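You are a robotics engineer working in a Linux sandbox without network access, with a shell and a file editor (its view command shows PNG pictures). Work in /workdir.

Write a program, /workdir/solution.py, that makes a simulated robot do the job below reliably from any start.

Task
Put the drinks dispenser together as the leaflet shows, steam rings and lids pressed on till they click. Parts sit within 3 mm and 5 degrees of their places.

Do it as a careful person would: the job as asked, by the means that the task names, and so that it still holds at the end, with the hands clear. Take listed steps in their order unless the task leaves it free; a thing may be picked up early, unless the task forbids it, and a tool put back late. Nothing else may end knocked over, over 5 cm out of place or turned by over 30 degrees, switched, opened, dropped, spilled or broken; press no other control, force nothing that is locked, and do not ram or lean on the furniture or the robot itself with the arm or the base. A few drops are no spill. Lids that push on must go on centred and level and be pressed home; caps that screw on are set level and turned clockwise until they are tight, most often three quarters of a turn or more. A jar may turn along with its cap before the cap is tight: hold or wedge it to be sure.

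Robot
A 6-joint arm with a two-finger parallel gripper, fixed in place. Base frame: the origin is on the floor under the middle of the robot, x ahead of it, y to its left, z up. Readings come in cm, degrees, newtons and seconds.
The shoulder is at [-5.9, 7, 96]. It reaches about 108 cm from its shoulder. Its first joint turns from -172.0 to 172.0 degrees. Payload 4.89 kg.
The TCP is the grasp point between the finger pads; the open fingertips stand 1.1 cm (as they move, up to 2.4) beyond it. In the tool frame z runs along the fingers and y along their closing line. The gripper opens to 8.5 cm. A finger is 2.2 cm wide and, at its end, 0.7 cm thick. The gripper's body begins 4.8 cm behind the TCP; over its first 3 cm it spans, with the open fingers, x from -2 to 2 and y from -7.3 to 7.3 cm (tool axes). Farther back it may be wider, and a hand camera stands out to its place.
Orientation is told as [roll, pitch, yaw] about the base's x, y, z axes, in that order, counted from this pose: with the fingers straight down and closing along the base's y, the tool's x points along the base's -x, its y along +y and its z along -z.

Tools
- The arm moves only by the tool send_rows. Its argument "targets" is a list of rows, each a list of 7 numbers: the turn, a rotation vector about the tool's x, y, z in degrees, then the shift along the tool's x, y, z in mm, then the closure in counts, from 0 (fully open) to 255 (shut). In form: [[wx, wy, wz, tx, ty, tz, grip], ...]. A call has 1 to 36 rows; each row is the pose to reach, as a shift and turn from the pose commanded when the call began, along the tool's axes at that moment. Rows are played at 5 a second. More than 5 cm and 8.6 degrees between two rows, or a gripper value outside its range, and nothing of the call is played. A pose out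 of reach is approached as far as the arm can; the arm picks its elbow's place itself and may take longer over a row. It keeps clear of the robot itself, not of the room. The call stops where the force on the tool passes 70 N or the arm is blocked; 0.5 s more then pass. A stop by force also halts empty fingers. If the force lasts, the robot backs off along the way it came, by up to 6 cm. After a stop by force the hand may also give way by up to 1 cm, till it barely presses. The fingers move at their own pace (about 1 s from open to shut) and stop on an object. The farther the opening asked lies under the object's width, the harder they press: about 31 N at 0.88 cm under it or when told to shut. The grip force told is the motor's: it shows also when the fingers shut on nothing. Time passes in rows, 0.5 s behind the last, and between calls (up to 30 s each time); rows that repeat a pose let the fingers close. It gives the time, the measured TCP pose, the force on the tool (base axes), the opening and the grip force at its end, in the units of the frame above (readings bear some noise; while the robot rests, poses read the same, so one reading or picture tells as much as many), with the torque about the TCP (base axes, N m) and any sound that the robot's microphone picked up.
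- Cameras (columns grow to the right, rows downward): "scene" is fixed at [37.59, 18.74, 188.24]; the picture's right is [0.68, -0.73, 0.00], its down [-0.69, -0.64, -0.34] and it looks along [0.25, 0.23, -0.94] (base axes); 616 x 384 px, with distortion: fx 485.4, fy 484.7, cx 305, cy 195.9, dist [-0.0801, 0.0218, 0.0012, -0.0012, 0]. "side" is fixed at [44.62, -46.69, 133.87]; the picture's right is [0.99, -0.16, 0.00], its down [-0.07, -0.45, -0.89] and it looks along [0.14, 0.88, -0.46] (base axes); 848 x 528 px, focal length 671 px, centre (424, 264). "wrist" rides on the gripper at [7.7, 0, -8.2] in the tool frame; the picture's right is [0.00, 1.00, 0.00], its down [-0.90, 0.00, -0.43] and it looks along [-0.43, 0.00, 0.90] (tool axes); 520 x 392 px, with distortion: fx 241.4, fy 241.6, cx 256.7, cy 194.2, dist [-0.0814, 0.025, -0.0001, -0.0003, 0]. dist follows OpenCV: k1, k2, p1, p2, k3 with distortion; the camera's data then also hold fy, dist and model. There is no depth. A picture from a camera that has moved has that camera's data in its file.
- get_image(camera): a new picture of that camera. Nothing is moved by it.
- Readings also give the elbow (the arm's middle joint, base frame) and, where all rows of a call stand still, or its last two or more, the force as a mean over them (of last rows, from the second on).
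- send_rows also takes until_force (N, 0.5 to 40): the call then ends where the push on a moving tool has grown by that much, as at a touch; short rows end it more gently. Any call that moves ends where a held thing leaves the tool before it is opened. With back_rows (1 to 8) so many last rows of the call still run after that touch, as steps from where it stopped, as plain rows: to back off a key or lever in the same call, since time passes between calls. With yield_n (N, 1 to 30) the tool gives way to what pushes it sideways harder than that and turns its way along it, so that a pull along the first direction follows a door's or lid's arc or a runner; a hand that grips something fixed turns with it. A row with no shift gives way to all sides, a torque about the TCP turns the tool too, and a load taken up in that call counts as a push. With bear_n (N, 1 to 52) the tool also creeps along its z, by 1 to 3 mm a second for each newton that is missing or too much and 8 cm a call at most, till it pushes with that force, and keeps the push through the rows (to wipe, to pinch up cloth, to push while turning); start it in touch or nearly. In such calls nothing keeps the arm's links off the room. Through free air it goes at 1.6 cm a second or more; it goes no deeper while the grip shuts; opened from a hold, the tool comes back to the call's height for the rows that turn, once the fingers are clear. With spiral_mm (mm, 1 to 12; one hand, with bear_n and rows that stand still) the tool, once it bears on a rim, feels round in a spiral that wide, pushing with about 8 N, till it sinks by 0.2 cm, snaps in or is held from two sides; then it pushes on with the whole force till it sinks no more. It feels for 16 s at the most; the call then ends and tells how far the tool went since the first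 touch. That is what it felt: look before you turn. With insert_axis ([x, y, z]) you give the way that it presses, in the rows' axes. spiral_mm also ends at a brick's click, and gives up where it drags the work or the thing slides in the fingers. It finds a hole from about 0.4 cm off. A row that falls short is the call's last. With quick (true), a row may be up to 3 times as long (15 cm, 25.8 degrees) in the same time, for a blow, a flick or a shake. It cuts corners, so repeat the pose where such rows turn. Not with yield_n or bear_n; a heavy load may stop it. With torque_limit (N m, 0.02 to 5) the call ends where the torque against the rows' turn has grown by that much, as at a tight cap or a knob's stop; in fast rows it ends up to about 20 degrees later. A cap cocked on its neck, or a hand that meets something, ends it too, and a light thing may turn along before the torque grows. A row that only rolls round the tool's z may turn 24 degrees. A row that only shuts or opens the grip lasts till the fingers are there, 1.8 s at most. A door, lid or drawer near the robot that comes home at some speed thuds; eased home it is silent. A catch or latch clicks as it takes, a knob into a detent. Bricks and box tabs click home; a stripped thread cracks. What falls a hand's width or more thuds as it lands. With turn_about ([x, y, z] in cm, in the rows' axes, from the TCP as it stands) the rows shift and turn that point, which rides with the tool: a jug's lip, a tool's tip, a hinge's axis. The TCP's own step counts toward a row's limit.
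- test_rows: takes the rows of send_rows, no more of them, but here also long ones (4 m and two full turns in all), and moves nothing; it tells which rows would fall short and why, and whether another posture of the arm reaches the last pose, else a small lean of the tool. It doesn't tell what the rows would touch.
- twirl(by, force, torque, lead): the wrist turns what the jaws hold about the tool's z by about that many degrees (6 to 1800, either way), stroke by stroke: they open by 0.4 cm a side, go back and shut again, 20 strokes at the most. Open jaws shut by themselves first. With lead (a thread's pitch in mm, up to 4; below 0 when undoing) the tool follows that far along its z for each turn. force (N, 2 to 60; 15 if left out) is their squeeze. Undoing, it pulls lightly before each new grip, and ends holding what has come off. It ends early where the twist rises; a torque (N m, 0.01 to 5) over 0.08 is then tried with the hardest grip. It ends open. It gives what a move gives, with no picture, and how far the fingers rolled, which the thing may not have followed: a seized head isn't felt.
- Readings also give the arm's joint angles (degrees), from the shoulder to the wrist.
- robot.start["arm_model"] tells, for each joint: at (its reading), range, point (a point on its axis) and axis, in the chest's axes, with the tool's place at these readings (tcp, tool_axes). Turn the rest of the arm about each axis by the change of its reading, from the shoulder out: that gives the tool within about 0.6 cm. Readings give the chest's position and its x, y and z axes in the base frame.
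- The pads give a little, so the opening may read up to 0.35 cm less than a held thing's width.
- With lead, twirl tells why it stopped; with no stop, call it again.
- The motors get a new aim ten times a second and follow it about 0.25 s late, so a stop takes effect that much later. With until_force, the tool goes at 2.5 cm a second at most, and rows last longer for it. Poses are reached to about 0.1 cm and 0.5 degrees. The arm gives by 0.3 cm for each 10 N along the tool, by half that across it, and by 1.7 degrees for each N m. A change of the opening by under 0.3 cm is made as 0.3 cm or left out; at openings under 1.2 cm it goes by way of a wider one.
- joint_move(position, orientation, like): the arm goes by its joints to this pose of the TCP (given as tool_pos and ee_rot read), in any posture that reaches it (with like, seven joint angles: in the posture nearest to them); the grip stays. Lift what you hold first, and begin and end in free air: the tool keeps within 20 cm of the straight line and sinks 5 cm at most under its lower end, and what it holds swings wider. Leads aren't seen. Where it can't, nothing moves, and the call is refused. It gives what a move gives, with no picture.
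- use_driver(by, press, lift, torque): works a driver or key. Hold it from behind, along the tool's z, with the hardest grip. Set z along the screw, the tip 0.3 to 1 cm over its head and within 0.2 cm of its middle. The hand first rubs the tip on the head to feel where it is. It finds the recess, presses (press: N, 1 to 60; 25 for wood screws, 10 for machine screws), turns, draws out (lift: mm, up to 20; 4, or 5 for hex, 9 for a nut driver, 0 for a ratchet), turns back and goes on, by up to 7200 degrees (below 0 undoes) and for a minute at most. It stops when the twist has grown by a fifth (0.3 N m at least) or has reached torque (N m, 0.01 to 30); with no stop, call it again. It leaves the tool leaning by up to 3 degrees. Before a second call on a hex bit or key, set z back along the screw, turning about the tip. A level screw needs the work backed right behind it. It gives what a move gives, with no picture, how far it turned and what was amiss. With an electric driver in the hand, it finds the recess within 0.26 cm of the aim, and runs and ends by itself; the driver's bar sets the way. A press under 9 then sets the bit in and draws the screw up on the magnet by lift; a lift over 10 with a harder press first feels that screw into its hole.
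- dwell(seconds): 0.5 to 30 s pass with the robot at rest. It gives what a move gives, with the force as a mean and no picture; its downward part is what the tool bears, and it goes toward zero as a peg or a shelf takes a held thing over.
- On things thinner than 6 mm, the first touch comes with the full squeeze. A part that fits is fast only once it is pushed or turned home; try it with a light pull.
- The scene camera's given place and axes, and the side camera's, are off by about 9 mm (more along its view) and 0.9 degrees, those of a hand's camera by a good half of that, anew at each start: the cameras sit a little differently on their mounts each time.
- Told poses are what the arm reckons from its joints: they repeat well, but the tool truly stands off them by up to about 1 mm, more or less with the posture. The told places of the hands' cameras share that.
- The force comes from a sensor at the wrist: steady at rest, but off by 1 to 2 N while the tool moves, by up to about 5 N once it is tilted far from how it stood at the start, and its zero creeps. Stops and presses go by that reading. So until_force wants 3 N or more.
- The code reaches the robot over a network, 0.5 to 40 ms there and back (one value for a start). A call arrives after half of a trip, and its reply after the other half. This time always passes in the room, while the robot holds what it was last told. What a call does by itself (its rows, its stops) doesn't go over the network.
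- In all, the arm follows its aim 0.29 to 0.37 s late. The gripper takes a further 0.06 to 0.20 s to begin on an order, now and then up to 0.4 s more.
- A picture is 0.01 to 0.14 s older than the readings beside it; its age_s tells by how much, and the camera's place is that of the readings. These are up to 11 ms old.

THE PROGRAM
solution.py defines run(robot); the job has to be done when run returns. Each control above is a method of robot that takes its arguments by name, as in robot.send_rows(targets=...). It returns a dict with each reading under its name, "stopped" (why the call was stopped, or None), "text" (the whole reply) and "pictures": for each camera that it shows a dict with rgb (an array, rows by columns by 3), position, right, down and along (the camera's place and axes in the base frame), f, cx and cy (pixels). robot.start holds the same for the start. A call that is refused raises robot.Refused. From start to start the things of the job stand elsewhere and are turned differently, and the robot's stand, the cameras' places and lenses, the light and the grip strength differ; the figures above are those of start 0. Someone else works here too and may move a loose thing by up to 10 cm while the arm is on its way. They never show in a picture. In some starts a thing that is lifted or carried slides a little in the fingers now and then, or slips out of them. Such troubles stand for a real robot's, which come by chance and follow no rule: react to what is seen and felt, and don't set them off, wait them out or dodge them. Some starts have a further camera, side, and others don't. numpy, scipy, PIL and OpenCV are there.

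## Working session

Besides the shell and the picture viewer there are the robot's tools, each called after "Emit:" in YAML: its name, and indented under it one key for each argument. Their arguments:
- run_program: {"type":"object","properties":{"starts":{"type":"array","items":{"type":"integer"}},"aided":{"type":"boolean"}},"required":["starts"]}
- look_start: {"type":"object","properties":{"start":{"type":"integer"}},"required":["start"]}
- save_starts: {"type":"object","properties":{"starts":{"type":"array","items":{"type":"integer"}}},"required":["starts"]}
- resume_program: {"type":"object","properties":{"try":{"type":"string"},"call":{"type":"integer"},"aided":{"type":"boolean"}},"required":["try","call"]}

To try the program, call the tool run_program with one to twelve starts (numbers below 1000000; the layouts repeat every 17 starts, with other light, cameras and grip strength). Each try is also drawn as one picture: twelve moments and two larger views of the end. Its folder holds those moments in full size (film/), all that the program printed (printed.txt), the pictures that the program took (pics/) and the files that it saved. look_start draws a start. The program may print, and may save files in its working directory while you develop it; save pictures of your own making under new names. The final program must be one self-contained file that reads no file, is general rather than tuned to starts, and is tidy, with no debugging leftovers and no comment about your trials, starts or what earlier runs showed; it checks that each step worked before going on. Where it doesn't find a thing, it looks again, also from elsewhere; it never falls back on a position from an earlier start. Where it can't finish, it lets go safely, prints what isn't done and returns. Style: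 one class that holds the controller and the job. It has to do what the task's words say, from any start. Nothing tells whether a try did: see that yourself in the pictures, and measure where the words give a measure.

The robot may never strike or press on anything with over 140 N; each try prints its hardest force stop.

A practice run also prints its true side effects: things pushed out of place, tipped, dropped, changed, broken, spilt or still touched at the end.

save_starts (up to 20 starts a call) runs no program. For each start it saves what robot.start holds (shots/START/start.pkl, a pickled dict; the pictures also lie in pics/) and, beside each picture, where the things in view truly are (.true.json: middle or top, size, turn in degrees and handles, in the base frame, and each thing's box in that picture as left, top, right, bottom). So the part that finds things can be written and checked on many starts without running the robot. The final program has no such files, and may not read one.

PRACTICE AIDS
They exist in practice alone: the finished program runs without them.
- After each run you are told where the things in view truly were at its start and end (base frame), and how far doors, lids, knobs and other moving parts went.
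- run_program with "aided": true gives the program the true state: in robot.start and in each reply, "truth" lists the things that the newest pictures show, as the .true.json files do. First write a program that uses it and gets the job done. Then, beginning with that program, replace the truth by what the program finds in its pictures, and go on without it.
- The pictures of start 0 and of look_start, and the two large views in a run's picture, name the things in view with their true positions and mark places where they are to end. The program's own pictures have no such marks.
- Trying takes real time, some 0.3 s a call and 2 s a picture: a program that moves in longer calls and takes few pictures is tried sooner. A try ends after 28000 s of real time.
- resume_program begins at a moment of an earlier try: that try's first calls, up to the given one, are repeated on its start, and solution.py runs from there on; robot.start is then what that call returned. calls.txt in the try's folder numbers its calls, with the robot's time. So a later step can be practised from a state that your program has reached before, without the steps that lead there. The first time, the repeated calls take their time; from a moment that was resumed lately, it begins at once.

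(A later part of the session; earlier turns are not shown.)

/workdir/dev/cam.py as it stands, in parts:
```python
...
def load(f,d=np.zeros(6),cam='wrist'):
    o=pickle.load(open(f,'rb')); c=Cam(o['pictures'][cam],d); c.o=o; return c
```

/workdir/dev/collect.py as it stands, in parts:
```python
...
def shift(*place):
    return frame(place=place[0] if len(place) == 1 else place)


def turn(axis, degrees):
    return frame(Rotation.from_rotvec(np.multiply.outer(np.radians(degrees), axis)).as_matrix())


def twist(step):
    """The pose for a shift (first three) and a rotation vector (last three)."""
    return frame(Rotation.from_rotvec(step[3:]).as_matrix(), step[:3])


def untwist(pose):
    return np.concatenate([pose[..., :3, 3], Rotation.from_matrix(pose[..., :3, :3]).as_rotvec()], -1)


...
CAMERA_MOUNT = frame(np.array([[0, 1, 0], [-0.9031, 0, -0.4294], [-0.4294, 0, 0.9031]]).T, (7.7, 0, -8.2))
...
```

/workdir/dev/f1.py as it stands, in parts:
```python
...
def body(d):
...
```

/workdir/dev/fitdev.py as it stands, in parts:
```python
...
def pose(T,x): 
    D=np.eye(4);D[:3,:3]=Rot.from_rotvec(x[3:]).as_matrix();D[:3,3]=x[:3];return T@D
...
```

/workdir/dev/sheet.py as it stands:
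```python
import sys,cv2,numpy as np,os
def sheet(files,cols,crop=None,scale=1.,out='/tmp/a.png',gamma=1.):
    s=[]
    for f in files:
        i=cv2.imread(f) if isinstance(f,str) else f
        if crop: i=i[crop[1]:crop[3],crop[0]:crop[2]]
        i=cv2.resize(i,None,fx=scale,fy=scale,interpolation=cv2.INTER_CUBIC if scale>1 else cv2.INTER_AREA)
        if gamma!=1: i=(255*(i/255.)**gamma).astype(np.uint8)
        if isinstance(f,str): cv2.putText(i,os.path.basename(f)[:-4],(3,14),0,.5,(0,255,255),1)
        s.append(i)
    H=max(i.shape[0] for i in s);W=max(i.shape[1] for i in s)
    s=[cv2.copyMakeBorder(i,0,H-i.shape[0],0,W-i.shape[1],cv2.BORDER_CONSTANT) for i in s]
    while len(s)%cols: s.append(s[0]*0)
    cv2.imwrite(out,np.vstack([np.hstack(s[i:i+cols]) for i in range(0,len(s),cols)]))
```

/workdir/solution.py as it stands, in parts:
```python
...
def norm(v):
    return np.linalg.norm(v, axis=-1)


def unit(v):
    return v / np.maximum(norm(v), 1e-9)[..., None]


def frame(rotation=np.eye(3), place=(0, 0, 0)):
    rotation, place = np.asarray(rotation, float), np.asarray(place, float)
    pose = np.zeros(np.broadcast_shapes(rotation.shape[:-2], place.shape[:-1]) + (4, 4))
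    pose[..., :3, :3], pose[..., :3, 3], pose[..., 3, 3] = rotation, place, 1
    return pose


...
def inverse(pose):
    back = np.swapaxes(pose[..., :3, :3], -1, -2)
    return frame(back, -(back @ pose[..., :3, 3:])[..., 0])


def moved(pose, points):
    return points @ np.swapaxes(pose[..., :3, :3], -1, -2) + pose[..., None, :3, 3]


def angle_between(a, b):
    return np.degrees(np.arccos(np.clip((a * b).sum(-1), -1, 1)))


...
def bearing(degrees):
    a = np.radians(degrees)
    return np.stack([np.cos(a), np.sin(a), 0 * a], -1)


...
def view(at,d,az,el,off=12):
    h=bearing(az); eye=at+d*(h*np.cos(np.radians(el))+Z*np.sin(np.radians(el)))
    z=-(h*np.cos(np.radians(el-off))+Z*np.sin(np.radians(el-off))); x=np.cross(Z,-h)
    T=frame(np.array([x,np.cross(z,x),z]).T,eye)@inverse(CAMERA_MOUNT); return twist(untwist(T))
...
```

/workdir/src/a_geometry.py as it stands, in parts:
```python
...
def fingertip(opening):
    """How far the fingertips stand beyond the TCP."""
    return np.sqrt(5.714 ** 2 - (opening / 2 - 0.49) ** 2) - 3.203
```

View /tmp/a.png

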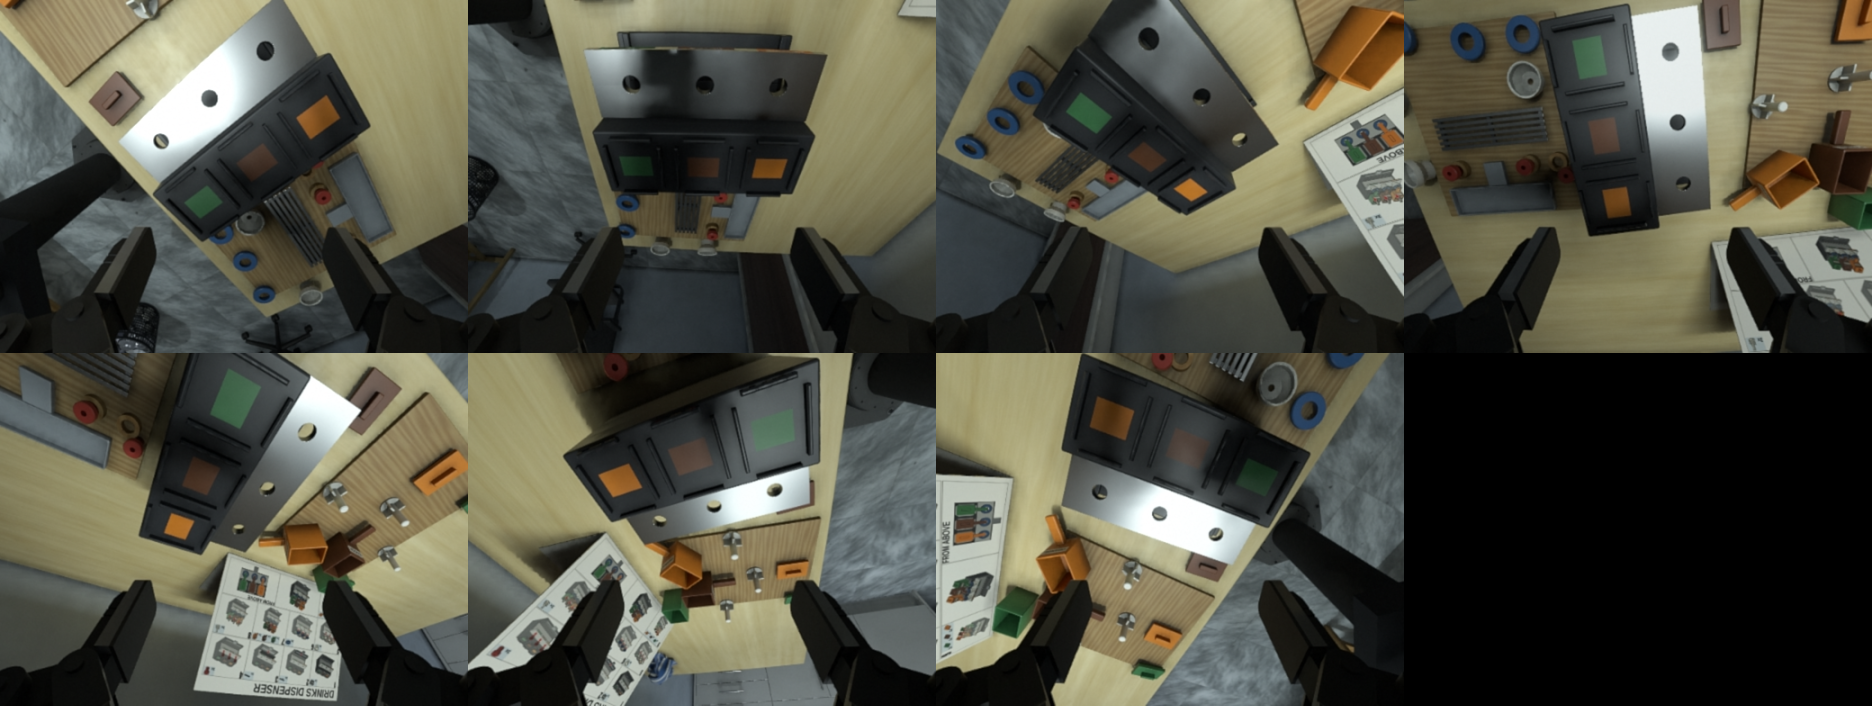

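```bash
cd /workdir; python - <<'E'
import pickle
d,he=pickle.load(open('dev/body.pkl','rb')); print({k:round(float(v),2) for k,v in d.items()})
E
cat > src/b_shapes.py <<'E'


# ---------------------------------------------------------------- solid models

def block(x, y, z):
    """A box from three ranges; a single number stands for plus and minus that much."""
    return np.array([(-a, a) if np.isscalar(a) else sorted(a) for a in (x, y, z)], float).T


def corners(box):
    return np.array(list(product(*box.T)))


def lattice(low, high, step):
    axes = [(a + b) / 2 + step * (np.arange(n) - (n - 1) / 2)
            for a, b in zip(low, high) for n in [int((b - a) / step + 1e-6) + 1]]
    return np.stack(np.meshgrid(*axes, indexing="ij"), -1).reshape(-1, len(axes))


def box_distance(boxes, points):
    beyond = abs(points[..., None, :] - boxes.mean(-2)) - np.ptp(boxes, axis=-2) / 2
    return norm(np.maximum(beyond, 0)) + np.minimum(beyond.max(-1), 0)


def distance(shape, points):
    """Signed distance of points (n x 3, in the shape's frame) from its surface."""
    found = box_distance(shape.boxes, points).min(1, initial=np.inf)
    if len(shape.profile):
        start, side = shape.profile, np.roll(shape.profile, -1, 0) - shape.profile
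        flat = np.stack([norm(points[:, :2]), points[:, 2]], -1)[:, None] - start
        share = np.clip((flat * side).sum(-1) / (side * side).sum(-1), 0, 1)
        level = flat[..., 1] / np.where(side[:, 1] == 0, 1e-12, side[:, 1])
        crossed = ((flat[..., 1] < 0) != (flat[..., 1] < side[:, 1])) & (flat[..., 0] < level * side[:, 0])
        found = np.minimum(found, norm(flat - share[..., None] * side).min(1) * (1 - 2 * (crossed.sum(1) % 2)))
    return found


def pierces(boxes, eye, rays):
    """Which boxes each ray meets between the eye and its end."""
    near, far = 0, 1
    for axis in range(3):
        a, b = (boxes[:, :, axis].T - eye[axis])[:, None] / (rays[:, axis, None] + 1e-12)
        near, far = np.maximum(near, np.minimum(a, b)), np.minimum(far, np.maximum(a, b))
    return near < far


def blocks(shape, eye, rays):
    """Whether the shape lies on each ray, between the eye and the ray's end."""
    met = pierces(shape.bounds[None], eye, rays)[:, 0]
    if not met.any():
        return met
    rays = rays[met]
    hit = pierces(shape.boxes, eye, rays).any(1)
    if len(shape.profile):
        (r0, z0), (dr, dz) = shape.profile.T, (np.roll(shape.profile, -1, 0) - shape.profile).T
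        dz = np.where(dz == 0, 1e-3, dz)
        radius, growth = dz * r0 + dr * (eye[2] - z0), dr * rays[:, 2:]
        a = dz ** 2 * (rays[:, :2] ** 2).sum(1)[:, None] - growth ** 2
        b = dz ** 2 * (rays[:, :2] @ eye[:2])[:, None] - radius * growth
        square = b * b - a * (dz ** 2 * (eye[:2] @ eye[:2]) - radius ** 2)
        for sign in (-1, 1):
            at = (sign * np.sqrt(np.maximum(square, 0)) - b) / np.where(a == 0, 1e-12, a)
            share = (eye[2] + at * rays[:, 2:] - z0) / dz
            hit |= ((square > 0) & (at > 0) & (at < 1) & (share >= 0) & (share <= 1)).any(1)
    met[met] = hit
    return met


def along_line(start, end, step):
    count = int(norm(end - start) / step) + 1
    points = start + (np.arange(count) + 0.5)[:, None] / count * (end - start)
    return np.stack([points, np.tile(unit(end - start), (count, 1))], 1)


def along_circle(centre, radius, step):
    angles = np.linspace(0, 360, 4 * int(1.5 * radius / step + 2), endpoint=False)
    return np.stack([centre + radius * bearing(angles), bearing(angles + 90)], 1)


def along_box(box, step):
    ends = corners(box)
    return np.concatenate([along_line(a, b, step) for a in ends for b in ends
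                           if (b > a).sum() == 1 and (b >= a).all()])


def solid(name, boxes=(), profile=(), marks=(), step=0.35, **more):
    """A model from boxes and a (radius, height) profile round the z axis. Marks are further edges on its faces.

    It holds its edges (points with their directions), points on its skin, and points that fill it.
    """
    shape = SimpleNamespace(name=name, boxes=np.reshape(boxes, (-1, 2, 3)), profile=np.reshape(profile, (-1, 2)),
                            step=step, **more)
    edges = [along_circle(z * Z, r, step) for r, z in shape.profile if r > 0]
    for box in shape.boxes:
        points, ways = along_box(box, step).swapaxes(0, 1)
        across, up = np.roll(ways, 1, 1), np.roll(ways, 2, 1)
        filled = sum(distance(shape, points + 0.03 * (a * across + b * up)) < 0 for a in (-1, 1) for b in (-1, 1))
        edges.append(np.stack([points, ways], 1)[filled % 2 == 1])
    shape.rim = np.concatenate([np.concatenate(edges)[:, 0]] + [corners(box) for box in shape.boxes])
    shape.edges = np.concatenate(edges + list(marks))
    shape.bounds = np.array([shape.rim.min(0), shape.rim.max(0)])
    shape.middle, shape.radius = shape.bounds.mean(0), norm(shape.rim - shape.bounds.mean(0)).max()
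    points = lattice(*shape.bounds, 2 * step)
    slope = unit(np.stack([distance(shape, points + 0.01 * a) - distance(shape, points - 0.01 * a) for a in (X, Y, Z)], 1))
    depth = distance(shape, points)
    skin = (points - depth[:, None] * slope)[abs(depth) < 1.5 * step]
    shape.skin = skin[abs(distance(shape, skin)) < 0.02]
    return shape


PITCH = 7.8
HOLE_Y, SEAT_Y, BAY_Y = -4.5, 3.9, -5.2
FLOOR_Z, SHELF_Z, TOP_Z = 1.2, 11.7, 15.0
LANES = (-PITCH, 0.0, PITCH)
SIDES = (-1, 1)

BODY = solid(
    "body", step=0.7,
    boxes=[block(11.9, (-0.7, 8.3), (0, TOP_Z)), block(12, (-8.2, -0.7), (0, FLOOR_Z)),
           block(12, (-7.9, -0.7), (10.5, SHELF_Z)), block(10.15, (-2.1, -0.7), (FLOOR_Z, 2.1))]
    + [block((10.15 * s, 10.95 * s), (-8.2, -0.7), (FLOOR_Z, 2.1)) for s in SIDES]
    + [block((x + 2.78 * s, x + 3.18 * s), (SEAT_Y - 3, SEAT_Y + 3), (TOP_Z, 15.6)) for x in LANES for s in SIDES]
    + [block((x - 2.2, x + 2.2), (SEAT_Y + 3.68 * s, SEAT_Y + 4.08 * s), (TOP_Z, 15.6)) for x in LANES for s in SIDES],
    marks=[along_circle(np.array([x, HOLE_Y, SHELF_Z]), 0.95, 0.25) for x in LANES]
    + [along_box(block((x - 1.8, x + 1.8), (SEAT_Y - 1.4, SEAT_Y + 1.4), (15.02, 15.02)), 0.7) for x in LANES])
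PAN = solid(
    "drip pan", step=0.5,
    boxes=[block(10, 3, (0, 0.3)), block(1.8, (-7, -3), (0.2, 1.2))]
    + [block(10, (2.7 * s, 3 * s), (0, 1.4)) for s in SIDES] + [block((9.7 * s, 10 * s), 3, (0, 1.4)) for s in SIDES])
GRID = solid(
    "drip grid", step=0.5,
    boxes=[block(10, (y - 0.3, y + 0.3), (0.5, 1.1)) for y in np.arange(-2.5, 3)]
    + [block((x - 0.3, x + 0.3), 2.55, (0, 0.5)) for x in (-9.2, 0, 9.2)])
NOZZLE = solid(
    "nozzle", step=0.25,
    profile=[(0.4, 0), (0.85, 0), (0.85, 2.2), (1.4, 2.2), (1.4, 3.2), (0.4, 3.2)])
FUNNEL = solid(
    "funnel",
    profile=[(1.5, 0), (1.8, 0), (1.8, 1.3), (2.6, 2.4), (2.6, 3.4), (2.3, 3.4), (2.3, 2.4), (1.5, 1.3), (0.5, 1.3),
             (0.5, 1.0), (1.5, 1.0)])
RING = solid(
    "steam ring",
    profile=[(1.3, 0), (2.22, 0), (2.22, 0.6), (2.6, 0.6), (2.6, 1.4), (1.3, 1.4)])
CANISTER = solid(
    "canister", step=0.45,
    boxes=[block(2.7, 3.6, (0, 0.3)), block(0.9, (-9.2, -3.6), (1.65, 2.6))]
    + [block(2.7, (3.3 * s, 3.6 * s), (0, 6.6)) for s in SIDES] + [block((2.4 * s, 2.7 * s), 3.6, (0, 6.6)) for s in SIDES],
    profile=[(0, 0.3), (0.27, 0.3), (0.27, 1.7), (0, 1.7)])
STIRRER = solid(
    "stirrer", step=0.3,
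    boxes=[block((0.6 * s, 1.9 * s), 0.14, (0.4, 2.35)) for s in SIDES]
    + [block(0.14, (0.6 * s, 1.9 * s), (0.4, 2.35)) for s in SIDES],
    profile=[(0.35, 0), (1.9, 0), (1.9, 0.4), (0.7, 0.4), (0.7, 5.6), (0, 5.6), (0, 1.6), (0.35, 1.6)])
LID = solid(
    "lid",
    boxes=[block(2.3, 3.23, (0, 0.6)), block(2.7, 3.6, (0.6, 1.4)), block(0.5, 1.75, (1.4, 2.55))])
HOLDER = solid("holder", profile=[(0.96, 0), (1.65, 0), (1.65, 1.15), (0.96, 1.15)])
E
cat > src/c_vision.py <<'E'


# ---------------------------------------------------------------- pictures

def project(view, points):
    """Pixels of points in the base frame; those outside the lens's field go far off the picture."""
    local = (points - view.pose[:3, 3]) @ view.pose[:3, :3]
    depth = np.maximum(local[..., 2], 1e-3)
    x, y = local[..., 0] / depth, local[..., 1] / depth
    square = x * x + y * y
    k1, k2, p1, p2 = view.distortion[:4]
    gain = 1 + square * (k1 + square * k2)
    bent = np.stack([x * gain + 2 * p1 * x * y + p2 * (square + 2 * x * x),
                     y * gain + 2 * p2 * x * y + p1 * (square + 2 * y * y)], -1)
    return np.where((square < 2.6)[..., None], bent * view.focal + view.centre, -1000)


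def pick(image, pixels):
    column, row = np.moveaxis(np.clip(np.rint(pixels), 0, np.array(image.shape[1::-1]) - 1).astype(int), -1, 0)
    return image[row, column]


def hidden(view, points, things, slack=0.1):
    """Which points are covered by the things."""
    eye = view.pose[:3, 3]
    rays = points - eye
    rays = rays * (1 - slack / norm(rays))[:, None]
    covered = np.zeros(len(points), bool)
    for thing in things:
        axes = thing.pose[:3, :3]
        covered |= blocks(thing.shape, (eye - thing.pose[:3, 3]) @ axes, rays @ axes)
    return covered


def outline(shape, eye):
    """The shape's edges and the limbs of its round faces as seen from the eye, in its own frame."""
    found = [shape.edges]
    for (r0, z0), (r1, z1) in zip(shape.profile, shape.profile[1:]):
        if z1 > z0:
            cosine = (r0 + (r1 - r0) / (z1 - z0) * (eye[2] - z0)) / max(norm(eye[:2]), 1e-6)
            for side in SIDES if abs(cosine) < 1 else ():
                out = bearing(np.degrees(np.arctan2(eye[1], eye[0]) + side * np.arccos(cosine)))
                found.append(along_line(r0 * out + z0 * Z, r1 * out + z1 * Z, 0.7 * shape.step))
    return np.concatenate(found)


def match_edges(view, thing, others, reach):
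    """Looks for the thing's visible edges within reach (pixels) of where its pose puts them.

    Gives the edges' points, their normals in the picture, the offsets to the steps found and their strengths.
    """
    edges = outline(thing.shape, moved(inverse(thing.pose), view.pose[None, :3, 3])[0])
    points, ways = moved(thing.pose, edges[:, 0]), edges[:, 1] @ thing.pose[:3, :3].T
    pixels = project(view, points)
    seen = pick(view.clear, pixels) & (angle_between(abs(ways @ view.pose[:3, :3]) * 0 + ways, unit(points - view.pose[:3, 3])) % 170 > 10)
    seen[seen] = ~hidden(view, points[seen], [thing] + others)
    points, ways, pixels = points[seen], ways[seen], pixels[seen]
    if not len(points):
        return points, pixels, np.zeros(0), np.zeros(0)
    tangents = unit(project(view, points + 0.02 * ways) - pixels)
    normals = tangents[:, ::-1] * (1, -1)
    offsets = np.arange(-reach - 1, reach + 1.1, 0.5)
    strips = (pixels[:, None] + normals[:, None] * offsets[:, None]).astype(np.float32)
    tones = sum(cv2.remap(view.tone, strips + np.float32(s * tangents[:, None]), None, cv2.INTER_CUBIC) for s in (-1, 0, 1))
    steps = norm(tones[:, 2:] - tones[:, :-2]) / 3
    before, here, after = steps[:, :-2], steps[:, 1:-1], steps[:, 2:]
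    offsets = offsets[2:-2]
    worth = np.sqrt(here) * (here >= before) * (here > after) * np.exp(-(offsets / reach) ** 2)
    best = np.arange(len(points)), worth.argmax(1)
    fine = 0.25 * (before[best] - after[best]) / np.minimum(before[best] - 2 * here[best] + after[best], -1e-6)
    found = worth[best] > 0
    return points, normals, (offsets[best[1]] + fine) * found, here[best] * found
E
cat > dev/build.py <<'E'
import glob,sys
def source(): return ''.join(open(f).read() for f in sorted(glob.glob('/workdir/src/*.py')))
if __name__=='__main__':
    extra=''.join(open(f).read() for f in sys.argv[1:])
    open('/workdir/solution.py','w').write(source()+extra)
E
cat > dev/lib.py <<'E'
import build,pickle,glob,json,time,sys
open('/tmp/_sol.py','w').write(build.source())
exec(compile(build.source(),'/tmp/_sol.py','exec'))
from sheet import sheet
np.set_printoptions(precision=2,suppress=True,linewidth=170)
def data(n): return pickle.load(open(glob.glob(f'/workdir/runs/01[01]_start{n}/data.pkl')[0],'rb'))
def truth(n): return json.load(open(f'/workdir/shots/{n}/pics/000_scene.true.json'))['things']
E
cd dev; python -c "
import time;t=time.time()
from lib import *
print(time.time()-t)
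for s in (BODY,PAN,GRID,NOZZLE,FUNNEL,RING,CANISTER,STIRRER,LID): print(s.name,len(s.edges),len(s.rim),len(s.skin),s.radius)
"
```

```text
{'w': 11.89, 'yw': -0.77, 'yb': 8.1, 'top': 14.99, 'yf': -8.33, 'base': 1.23, 'sw': 11.98, 'ys': -7.99, 's0': 10.49, 's1': 11.69, 'ri': 10.16, 'ro': 10.95, 'ry': -8.32, 'rz': 2.1, 'stop': -2.19, 'sz': 2.17, 'pitch': 7.79, 'pw': 1.81, 'ph': 1.41, 'cy': 3.8, 'hy': -4.58, 'hr': 0.94, 'gi': 2.76, 'go': 3.17, 'gl': 2.99, 'gz': 15.63, 'el': 2.19, 'ei': 3.67, 'eo': 4.06, 'lw': 2.79}
0.5526366233825684
body 1583 1379 1252 16.5197608941534
drip pan 548 596 279 11.202231920470135
drip grid 1260 1332 252 10.399158619811509
nozzle 168 168 160 2.12602916254693
funnel 392 392 200 3.106444913401814
steam ring 248 248 160 2.6925824035672523
canister 472 520 403 7.6902535718921525
stirrer 292 324 152 3.383784863137726
lid 372 396 278 4.550343393635254
```

```bash
cd /workdir; cat >> src/a_geometry.py <<'E'


def hand_balls(opening):
    """Balls (x, y, z, radius) that fill the hand at this opening, in the tool frame. The pads come first."""
    half, tip = opening / 2, fingertip(opening)
    inner, outer = np.array([half + 0.75, tip - 4.45]), np.array([half + 2.55, tip - 5.1])
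    knuckle = np.array([np.interp(opening, (0, 5), (5.7, 6.25)), np.interp(opening, (0, 5.25, 8.5), (-6.5, -7.7, -8.95))])
    finger = [(x, half + 0.35, tip - back, 0.35) for x in (-0.75, 0, 0.75) for back in np.arange(0.35, 3.75, 0.6)]
    finger += [(x, half + y, tip, 0) for x in (-1.1, 0, 1.1) for y in (0, 0.7)]
    finger += [(x, half + 0.82, tip - back, 0.5) for x in (-0.55, 0.55) for back in (1.1, 1.9, 2.7, 3.5)]
    for start, end, count, wide, radius in ((inner, outer, 3, 0.7, 0.7), (inner, (1.3, -7.75), 4, 1.15, 0.7),
                                            (outer, knuckle, 5, 0.55, 0.75), (knuckle, (3, -10), 3, 0.5, 0.9)):
        finger += [(x, y, z, radius) for y, z in np.linspace(start, end, count) for x in (-wide, wide)]
    rest = [(0, y, -6.45, 1.55) for y in (-1.3, 0, 1.3)] + [(0, y, -8.4, 2) for y in (-2.5, 0, 2.5)]
    rest += [(0, 0, z, 4) for z in (-12.8, -15, -18)] + [(0, 0, -21, 4.6), (8.15, 0, -10, 2), (5.8, 0, -11.2, 1.2)]
    rest += [(-4.4, y, z, 1.6) for y in (-0.7, 0.7) for z in (-9.7, -11.4)]
    return np.concatenate([np.stack([finger, np.multiply(finger, (1, -1, 1, 1))], 1).reshape(-1, 4), rest])
E
cd dev; cat > t1.py <<'E'
from lib import *
for n in range(17):
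    d=data(n); px=np.concatenate([np.asarray(p['rgb'])[:220:3,::3].reshape(-1,3) for p in d['survey']]).astype(np.float32)
    hsv=cv2.cvtColor(px[None]/255,cv2.COLOR_RGB2HSV)[0]
    t=(hsv[:,0]>40)&(hsv[:,0]<75)&(hsv[:,1]>.2)&(hsv[:,2]>.4); m=np.median(px[t],0)
    w=(hsv[:,1]<.15)&(hsv[:,2]>np.median(hsv[t,2])*1.0)&(hsv[:,2]<.98); mw=np.median(px[w],0)
    print(n,m,m/m[1],mw,mw/mw[1],m/m[1]/(mw/mw[1]),(px.max(1)>=254).mean().round(3))
E
python t1.py
```

```text
0 [153. 146. 112.] [1.05 1.   0.77] [184. 190. 186.] [0.97 1.   0.98] [1.08 1.   0.78] 0.001
1 [174. 160. 124.] [1.09 1.   0.77] [199. 198. 197.] [1.01 1.   0.99] [1.08 1.   0.78] 0.0
2 [167. 155. 114.] [1.08 1.   0.74] [189. 187. 177.] [1.01 1.   0.95] [1.07 1.   0.78] 0.001
3 [149. 142. 106.] [1.05 1.   0.75] [175. 183. 174.] [0.96 1.   0.95] [1.1  1.   0.79] 0.005
4 [207. 190. 142.] [1.09 1.   0.75] [227. 223. 210.] [1.02 1.   0.94] [1.07 1.   0.79] 0.02
5 [182. 165. 121.] [1.1  1.   0.73] [203. 198. 187.] [1.03 1.   0.94] [1.08 1.   0.78] 0.007
6 [164. 155. 121.] [1.06 1.   0.78] [199. 204. 195.] [0.98 1.   0.96] [1.08 1.   0.82] 0.001
7 [188. 167. 120.] [1.13 1.   0.72] [221. 213. 204.] [1.04 1.   0.96] [1.08 1.   0.75] 0.007
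8 [175. 163. 124.] [1.07 1.   0.76] [199. 198. 190.] [1.01 1.   0.96] [1.07 1.   0.79] 0.006
9 [142. 130.  99.] [1.09 1.   0.76] [172. 169. 168.] [1.02 1.   0.99] [1.07 1.   0.77] 0.0
10 [251. 227. 171.] [1.11 1.   0.75] [nan nan nan] [nan nan nan] [nan nan nan] 0.079
11 [146. 127.  85.] [1.15 1.   0.67] [208. 202. 192.] [1.03 1.   0.95] [1.12 1.   0.7 ] 0.0
12 [151. 142. 108.] [1.06 1.   0.76] [174. 175. 170.] [0.99 1.   0.97] [1.07 1.   0.78] 0.0
13 [160. 143. 103.] [1.12 1.   0.72] [188. 183. 176.] [1.03 1.   0.96] [1.09 1.   0.75] 0.003
14 [140. 133. 102.] [1.05 1.   0.77] [157. 159. 154.] [0.99 1.   0.97] [1.07 1.   0.79] 0.007
15 [157. 143. 106.] [1.1  1.   0.74] [178. 172. 162.] [1.03 1.   0.94] [1.06 1.   0.79] 0.0
16 [170. 161. 123.] [1.06 1.   0.76] [197. 199. 193.] [0.99 1.   0.97] [1.07 1.   0.79] 0.01
numpy/_core/fromnumeric.py:3860: RuntimeWarning: Mean of empty slice.
  return _methods._mean(a, axis=axis, dtype=dtype,
numpy/_core/_methods.py:136: RuntimeWarning: invalid value encountered in divide
  ret = um.true_divide(
```

```bash
cd /workdir; python - <<'E'
s=open('src/c_vision.py').read()
s=s.replace("""    seen = pick(view.clear, pixels) & (angle_between(abs(ways @ view.pose[:3, :3]) * 0 + ways, unit(points - view.pose[:3, 3])) % 170 > 10)
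""","""    seen = pick(view.clear, pixels) & (abs((ways * unit(points - view.pose[:3, 3])).sum(1)) < 0.97)
""")
s=s.replace('''def pick(image''','''def make_view(picture, opening, correction):
    """A wrist picture with its lens, its corrected pose and the mask of what the hand leaves clear."""
    axes = Rotation.from_matrix(np.transpose([picture[k] for k in ("right", "down", "along")])).as_matrix()
    rgb = np.asarray(picture["rgb"], np.float32)
    view = SimpleNamespace(rgb=rgb, tone=cv2.GaussianBlur(16 * np.sqrt(rgb + 4), (0, 0), 0.5),
                           focal=np.array([picture["f"], picture.get("fy", picture["f"])]),
                           centre=np.array([picture["cx"], picture["cy"]]), distortion=picture.get("dist", [0] * 4),
                           told=frame(axes, picture["position"]), pose=CAMERA_MOUNT @ correction)
    clear = np.zeros(rgb.shape[:2], np.uint8)
    clear[4:-4, 4:-4] = 1
    balls = hand_balls(opening)
    depths = (balls[:, :3] - view.pose[:3, 3]) @ view.pose[:3, 2]
    for pixel, size in zip(project(view, balls[:, :3]), view.focal[0] * (balls[:, 3] + 0.15) / np.maximum(depths, 1)):
        cv2.circle(clear, tuple(pixel.astype(int).tolist()), int(size), 0, -1)
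    view.clear, view.pose = clear > 0, view.told @ correction
    return view


def pick(image''')
s+='''

def edge_equations(view, thing, others, reach):
    """Linear equations for a small move of the thing (about its middle, base axes) and of the camera (its own axes).

    Each row is six terms for the thing, six for the camera, the offset in pixels and the edge's weight.
    """
    points, normals, offsets, strengths = match_edges(view, thing, others, reach)
    local = (points - view.pose[:3, 3]) @ view.pose[:3, :3]
    slope = view.focal[0] / local[:, 2:] * np.column_stack([normals, -(normals * local[:, :2]).sum(1) / local[:, 2]])
    pull = slope @ view.pose[:3, :3].T
    weights = np.clip((strengths - 4) / 20, 0, 1)
    return np.column_stack([pull, np.cross(points - middle(thing), pull), -slope, -np.cross(local, slope), offsets, weights])


def solve(terms, offsets, weights, reach, stiffness, drift):
    """The robust least-squares step, with a spring that pulls back the drift so far."""
    step = np.zeros(terms.shape[1])
    for _ in range(5):
        trust = 0.3 * weights / (1 + ((terms @ step - offsets) / (0.3 * reach)) ** 2) / reach
        step = np.linalg.solve(terms.T @ (terms * trust[:, None]) + stiffness, terms.T @ (trust * offsets) - stiffness @ drift)
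    return step


def middle(thing):
    return thing.pose[:3, :3] @ thing.shape.middle + thing.pose[:3, 3]


def put(thing, pose):
    return SimpleNamespace(**{**vars(thing), "pose": pose})


def nudged(thing, step):
    return put(thing, shift(middle(thing)) @ twist(step) @ shift(-middle(thing)) @ thing.pose)


def springs(spread, axes=np.eye(3)):
    """The stiffness for these spreads (cm, then degrees) along and about the axes."""
    both = np.kron(np.eye(2), axes)
    return both @ np.diag(np.concatenate([spread[:3], np.radians(spread[3:])]) ** -2.0) @ both.T


def in_front(view, thing, others):
    """Those of the others that may cover the thing in this view."""
    rays = np.array([middle(t) for t in [thing] + others]) - view.pose[:3, 3]
    sizes = np.degrees(np.arcsin(np.minimum(np.array([t.shape.radius + 0.5 for t in [thing] + others]) / norm(rays), 1)))
    return [t for t, near in zip(others, angle_between(rays[1:], rays[0]) < sizes[0] + sizes[1:]) if near]


def fit(thing, views, others, stiffness, reaches=(5, 3, 2, 1.5, 1.5)):
    """The thing, moved until its edges lie on those in the pictures."""
    covers = [in_front(view, thing, others) for view in views]
    drift = np.zeros(6)
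    for reach in reaches:
        rows = np.concatenate([edge_equations(view, thing, cover, reach) for view, cover in zip(views, covers)])
        step = solve(rows[:, :6], rows[:, 12], rows[:, 13], reach, stiffness, drift)
        thing, drift = nudged(thing, step), drift + step
    return thing


def calibrate(body, views, correction):
    """Fits the body and the camera's place on the hand together. Gives both, and corrects the views."""
    stiffness = np.diag(np.concatenate([np.diag(springs((5, 5, 5, 0.02, 0.02, 20))), np.diag(springs((1, 1, 1, 1, 1, 1)))]))
    for reach in (14, 14, 10, 10, 7, 7, 5, 4, 3, 2, 1.5, 1.5):
        rows = np.concatenate([edge_equations(view, body, [], reach) for view in views])
        step = solve(rows[:, :12], rows[:, 12], rows[:, 13], reach, stiffness, np.concatenate([np.zeros(6), untwist(correction)]))
        body, correction = nudged(body, step[:6]), correction @ twist(step[6:])
        for view in views:
            view.pose = view.told @ correction
    return body, correction
'''
open('src/c_vision.py','w').write(s)
E
cd dev; cat >> lib.py <<'E'
def thing(shape,pose,colour=None): return SimpleNamespace(shape=shape,pose=pose,colour=colour)
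def draw(view,things,others=[],size=None,gamma=.75,margin=12,scale=1):
    pts=[]
    for t in things:
        e=outline(t.shape,moved(inverse(t.pose),view.pose[None,:3,3])[0]); P=moved(t.pose,e[:,0]); u=project(view,P)
        k=pick(view.clear,u)&~hidden(view,P,things+others); pts.append(u[k])
    u=np.concatenate(pts+[np.zeros((0,2))]); im=view.rgb[:,:,::-1].astype(np.uint8).copy()
    if size and len(u):
        lo,hi=u.min(0),u.max(0); ce=(lo+hi)/2; s=size/((hi-lo).max()+margin); A=np.array([[s,0,size/2-s*ce[0]],[0,s,size/2-s*ce[1]]]); wh=(size,size)
    elif size: return np.zeros((size,size,3),np.uint8)
    else: A=np.array([[scale,0,0],[0,scale,0.]]); wh=(int(520*scale),int(392*scale))
    im=cv2.warpAffine(im,A,wh,flags=cv2.INTER_CUBIC); im=(255*(im/255.)**gamma).astype(np.uint8)
    for p in u@A[:,:2].T+A[:,2]: cv2.circle(im,tuple((p*16).astype(int).tolist()),13,(255,0,255),-1,cv2.LINE_AA,4)
    return im
def pp(T): return np.r_[T[:3,3],Rotation.from_matrix(T[:3,:3]).as_euler('xyz',degrees=True)].round(2)
E
cat > t2.py <<'E'
from lib import *
out={}
for n in range(17):
    d=data(n); t0=time.time(); V=[make_view(p,8.5,np.eye(4)) for p in d['survey']+d['calib']]
    b=[t for t in truth(n) if 'body' in t['name']][0]; T=shift(*b['centre'][:2],74)@turn(Z,b['yaw'])
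    B,c=calibrate(thing(BODY,T@shift(.5,.5,.5)@turn(Z,3)),V,np.eye(4))
    rows=np.concatenate([edge_equations(v,B,[],1.5) for v in V[12:]]); k=rows[:,13]>.5
    print(n,pp(inverse(T)@B.pose),pp(c),np.median(abs(rows[k,12])).round(2),k.mean().round(2),round(time.time()-t0,1))
    out[n]=B.pose,c
pickle.dump(out,open('cal.pkl','wb'))
ims=[draw(v,[B]) for v in V[12:16]]
for i,v in zip(ims,V[12:]): i[~v.clear,0]=120
sheet(ims,2,scale=1.5)
E
python t2.py
```

```text
0 [-0.07  0.02 -0.03 -0.01  0.02  0.03] [-0.28  0.5  -1.03 -0.25 -0.42 -0.25] 0.16 0.91 1.2
1 [-0.09 -0.04  0.08  0.    0.01  0.07] [-0.13  0.36  0.44 -0.32 -0.32  0.02] 0.45 0.72 1.1
2 [ 0.01  0.   -0.01 -0.02  0.01  0.22] [ 0.1   0.79 -0.14  0.21  0.13  0.47] 0.18 0.89 1.0
3 [ 0.03  0.03 -0.02 -0.01 -0.   -0.07] [-0.31 -0.32  0.97 -0.09 -0.45 -0.02] 0.29 0.79 0.9
4 [-0.08  0.04  0.07 -0.02  0.03  0.08] [-0.26 -0.13 -0.26  0.04  1.02 -0.31] 0.26 0.84 1.0
5 [0.04 0.06 0.   0.   0.   0.3 ] [ 0.21 -0.18 -0.56 -0.4   0.04 -0.41] 0.51 0.66 0.9
6 [0.   0.01 0.01 0.01 0.01 0.24] [ 0.21 -0.35 -0.65 -0.66  0.42 -0.38] 0.54 0.63 1.0
7 [ 0.01  0.09 -0.02  0.02 -0.01 -0.01] [-0.46 -0.33  0.54  0.1  -0.    0.34] 0.23 0.89 1.0
8 [-0.01 -0.01  0.03  0.01  0.02  0.05] [ 0.17  0.13 -0.28  0.83  0.06  0.  ] 0.47 0.69 1.1
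9 [ 0.02  0.03 -0.03 -0.    0.01  0.02] [ 0.38 -0.26  0.64 -0.12  0.51  0.21] 0.44 0.66 1.0
10 [ 0.07  0.01 -0.02 -0.01 -0.   -0.01] [-0.13  0.42  0.15 -0.4   0.4  -0.26] 0.25 0.88 1.0
11 [-0.07  0.03  0.03 -0.02  0.01 -0.35] [-0.07  0.19  0.58  0.02 -0.22  0.33] 0.23 0.87 0.9
12 [-0.02 -0.1  -0.01 -0.01  0.   -0.19] [ 0.19  0.1   0.81 -0.06  0.15  0.41] 0.46 0.68 0.9
13 [-0.03 -0.02 -0.02  0.01  0.01  0.09] [-0.05 -0.1  -0.15  0.25  0.16 -0.22] 0.18 0.9 1.0
14 [-0.07  0.01 -0.07 -0.   -0.    0.12] [-0.11  0.6  -0.08 -0.17  0.08  0.17] 0.36 0.72 1.0
15 [-0.01  0.04  0.03 -0.01  0.01 -0.11] [ 0.1  -0.19 -1.35  0.21 -0.14 -0.44] 0.25 0.86 0.8
16 [ 0.09  0.08  0.01  0.   -0.   -0.06] [ 0.36  0.39  0.65  0.22 -0.06  0.18] 0.24 0.91 1.0
```

View /tmp/a.png

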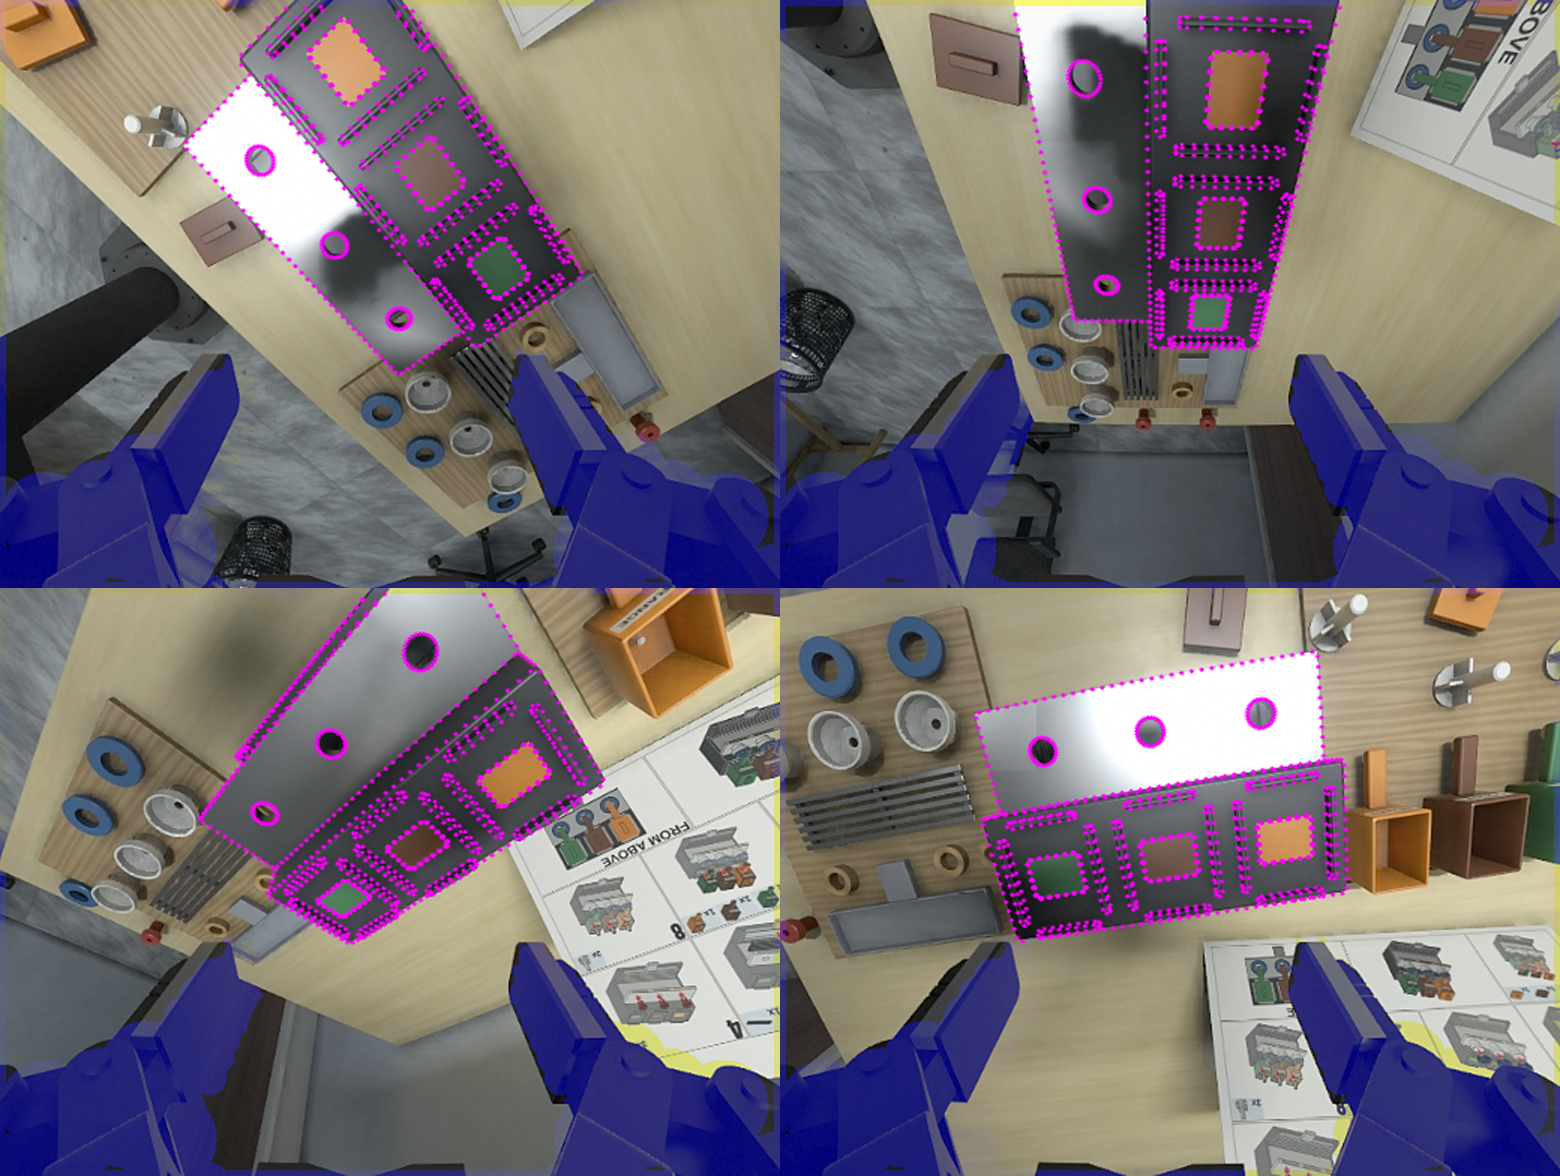

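```bash
cd /workdir/dev; cat > t3.py <<'E'
from lib import *
cal=pickle.load(open('cal.pkl','rb'))
for n in (0,1,5,6,8,9,12):
    d=data(n); T,c=cal[n]; B=thing(BODY,T); print(n,d['calib'][0]['f'],d['calib'][0]['dist'])
    o=[]
    for p in d['calib']:
        v=make_view(p,8.5,c); r=edge_equations(v,B,[],1.5); k=r[:,13]>.5; a=np.median(abs(r[k,12]))
        b=fit(B,[v],[],springs((1,1,1,2,2,2)),(3,2,1.5,1.5)); r=edge_equations(v,b,[],1.5); k=r[:,13]>.5
        o.append(f"{a:.2f}>{np.median(abs(r[k,12])):.2f} d{10*norm(b.pose[:3,3]+b.pose[:3,2]*14-T[:3,3]-T[:3,2]*14):.1f} age{p['age_s']:.2f}")
    print('  ',' | '.join(o))
ims=[]
for n in (0,5,6,12):
    d=data(n); T,c=cal[n]; v=make_view(d['calib'][3],8.5,c); u=project(v,moved(T,np.array([[0,0,14.]])))[0].astype(int)
    im=draw(v,[thing(BODY,T)],scale=4); ims.append(im[max(u[1]*4-250,0):u[1]*4+250,u[0]*4-400:u[0]*4+400])
sheet(ims,2)
E
python t3.py
```

```text
0 241.4 [-0.08  0.03 -0.   -0.    0.  ]
   0.15>0.14 d0.1 age0.11 | 0.16>0.15 d0.2 age0.11 | 0.21>0.15 d0.5 age0.12 | 0.20>0.14 d0.1 age0.12 | 0.16>0.14 d0.1 age0.09 | 0.12>0.10 d0.2 age0.10 | 0.17>0.16 d0.1 age0.10
1 241.4 [-0.08  0.03 -0.   -0.    0.  ]
   0.47>0.36 d0.6 age0.02 | 0.41>0.37 d0.6 age0.04 | 0.49>0.42 d0.3 age0.04 | 0.41>0.42 d0.1 age0.02 | 0.41>0.41 d0.5 age0.04 | 0.51>0.45 d0.7 age0.03 | 0.46>0.34 d0.4 age0.05
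5 241.4 [-0.08  0.03 -0.   -0.    0.  ]
   0.55>0.54 d0.4 age0.03 | 0.48>0.43 d0.6 age0.04 | 0.45>0.37 d0.2 age0.03 | 0.57>0.45 d0.8 age0.05 | 0.56>0.50 d0.5 age0.02 | 0.55>0.54 d0.6 age0.03 | 0.54>0.51 d0.7 age0.03
6 241.4 [-0.08  0.03 -0.   -0.    0.  ]
   0.55>0.53 d0.4 age0.11 | 0.55>0.50 d0.6 age0.10 | 0.55>0.43 d0.5 age0.13 | 0.50>0.47 d0.2 age0.12 | 0.48>0.42 d0.4 age0.12 | 0.59>0.49 d1.2 age0.12 | 0.58>0.51 d0.5 age0.11
8 241.4 [-0.08  0.03 -0.   -0.    0.  ]
   0.44>0.40 d0.3 age0.02 | 0.45>0.42 d0.7 age0.02 | 0.53>0.42 d0.3 age0.03 | 0.57>0.52 d0.5 age0.04 | 0.48>0.44 d0.4 age0.02 | 0.47>0.45 d0.3 age0.04 | 0.45>0.41 d0.2 age0.03
9 241.4 [-0.08  0.03 -0.   -0.    0.  ]
   0.45>0.36 d0.3 age0.04 | 0.40>0.40 d0.5 age0.03 | 0.43>0.39 d0.3 age0.04 | 0.45>0.40 d1.0 age0.04 | 0.47>0.46 d0.4 age0.02 | 0.40>0.42 d0.3 age0.05 | 0.49>0.48 d0.5 age0.04
12 241.4 [-0.08  0.03 -0.   -0.    0.  ]
   0.38>0.37 d0.2 age0.10 | 0.45>0.35 d0.5 age0.09 | 0.45>0.43 d0.4 age0.11 | 0.49>0.48 d0.2 age0.10 | 0.47>0.47 d0.1 age0.09 | 0.46>0.47 d0.3 age0.10 | 0.48>0.38 d0.7 age0.10
```

View /tmp/a.png

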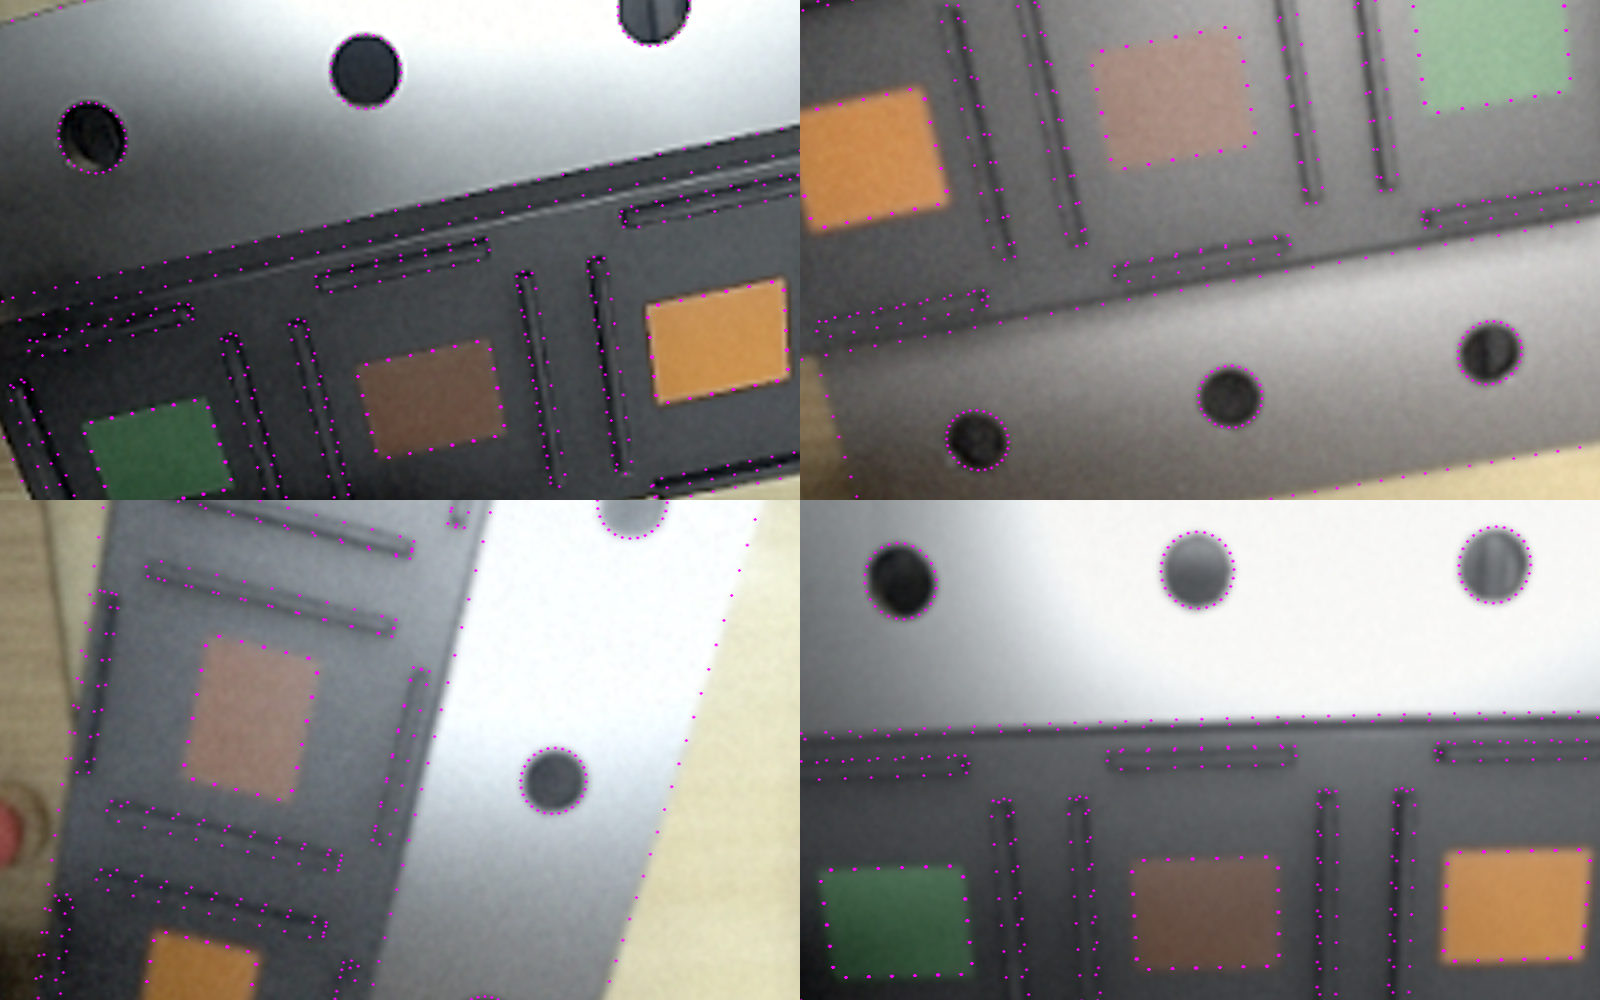

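```bash
cd /workdir/dev; cat > t4.py <<'E'
from lib import *
cal=pickle.load(open('cal.pkl','rb'))
import copy
M=copy.copy(BODY); M.edges=np.concatenate([along_box(block((x - 1.8, x + 1.8), (SEAT_Y - 1.4, SEAT_Y + 1.4), (15.02, 15.02)), 0.3) for x in LANES])
H=copy.copy(BODY); H.edges=np.concatenate([along_circle(np.array([x, HOLE_Y, SHELF_Z]), 0.95, 0.15) for x in LANES])
for n in (0,2,13,16,3,4,1,5,6,12):
    d=data(n); T,c=cal[n]; o=[]
    for S in (M,H):
      for e in (.5,1,1.6,2.2):
        b=[]
        for p in d['calib']:
            v=make_view(p,8.5,c); v.tone=cv2.GaussianBlur(255*((v.rgb+4)/255)**e,(0,0),.5).astype(np.float32)
            P,N,off,st=match_edges(v,thing(S,T),[],2); u=project(v,P); g=v.rgb.sum(2)
            hi,lo=pick(g,u+2.5*N),pick(g,u-2.5*N); k=(st>0)&(abs(hi-lo)>120)&(np.maximum(hi,lo)<700); b+=list((off*np.sign(hi-lo))[k])
        o.append(f'{np.mean(b):+.2f}±{np.std(b):.2f}')
      o.append('|')
    print(n,*o)
E
python t4.py
```

```text
0 -0.12±0.14 -0.08±0.14 -0.01±0.14 +0.06±0.14 | -0.10±0.25 -0.00±0.23 +0.10±0.22 +0.18±0.23 |
2 -0.14±0.11 -0.10±0.11 -0.04±0.11 +0.03±0.11 | -0.21±0.17 -0.07±0.18 +0.05±0.20 +0.13±0.22 |
13 -0.16±0.20 -0.10±0.19 -0.02±0.19 +0.06±0.19 | -0.13±0.19 -0.02±0.17 +0.08±0.17 +0.16±0.18 |
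16 -0.15±0.22 -0.10±0.22 -0.03±0.22 +0.04±0.22 | -0.07±0.31 +0.04±0.30 +0.14±0.30 +0.21±0.30 |
3 -0.36±0.15 -0.24±0.15 -0.09±0.15 +0.05±0.15 | -0.33±0.37 -0.17±0.32 -0.01±0.30 +0.11±0.30 |
4 -0.28±0.15 -0.19±0.15 -0.07±0.15 +0.05±0.15 | -0.33±0.35 -0.19±0.35 -0.07±0.34 +0.03±0.35 |
1 -0.50±0.23 -0.34±0.21 -0.14±0.20 +0.05±0.20 | -0.71±0.32 -0.41±0.26 -0.13±0.25 +0.08±0.26 |
5 -0.61±0.23 -0.44±0.22 -0.21±0.21 +0.01±0.22 | -0.79±0.40 -0.50±0.35 -0.21±0.33 +0.01±0.31 |
6 -0.71±0.33 -0.49±0.32 -0.21±0.30 +0.04±0.29 | -0.66±0.39 -0.43±0.36 -0.17±0.35 +0.03±0.36 |
12 -0.52±0.28 -0.35±0.27 -0.13±0.27 +0.07±0.27 | -0.69±0.34 -0.39±0.27 -0.09±0.27 +0.12±0.28 |
```

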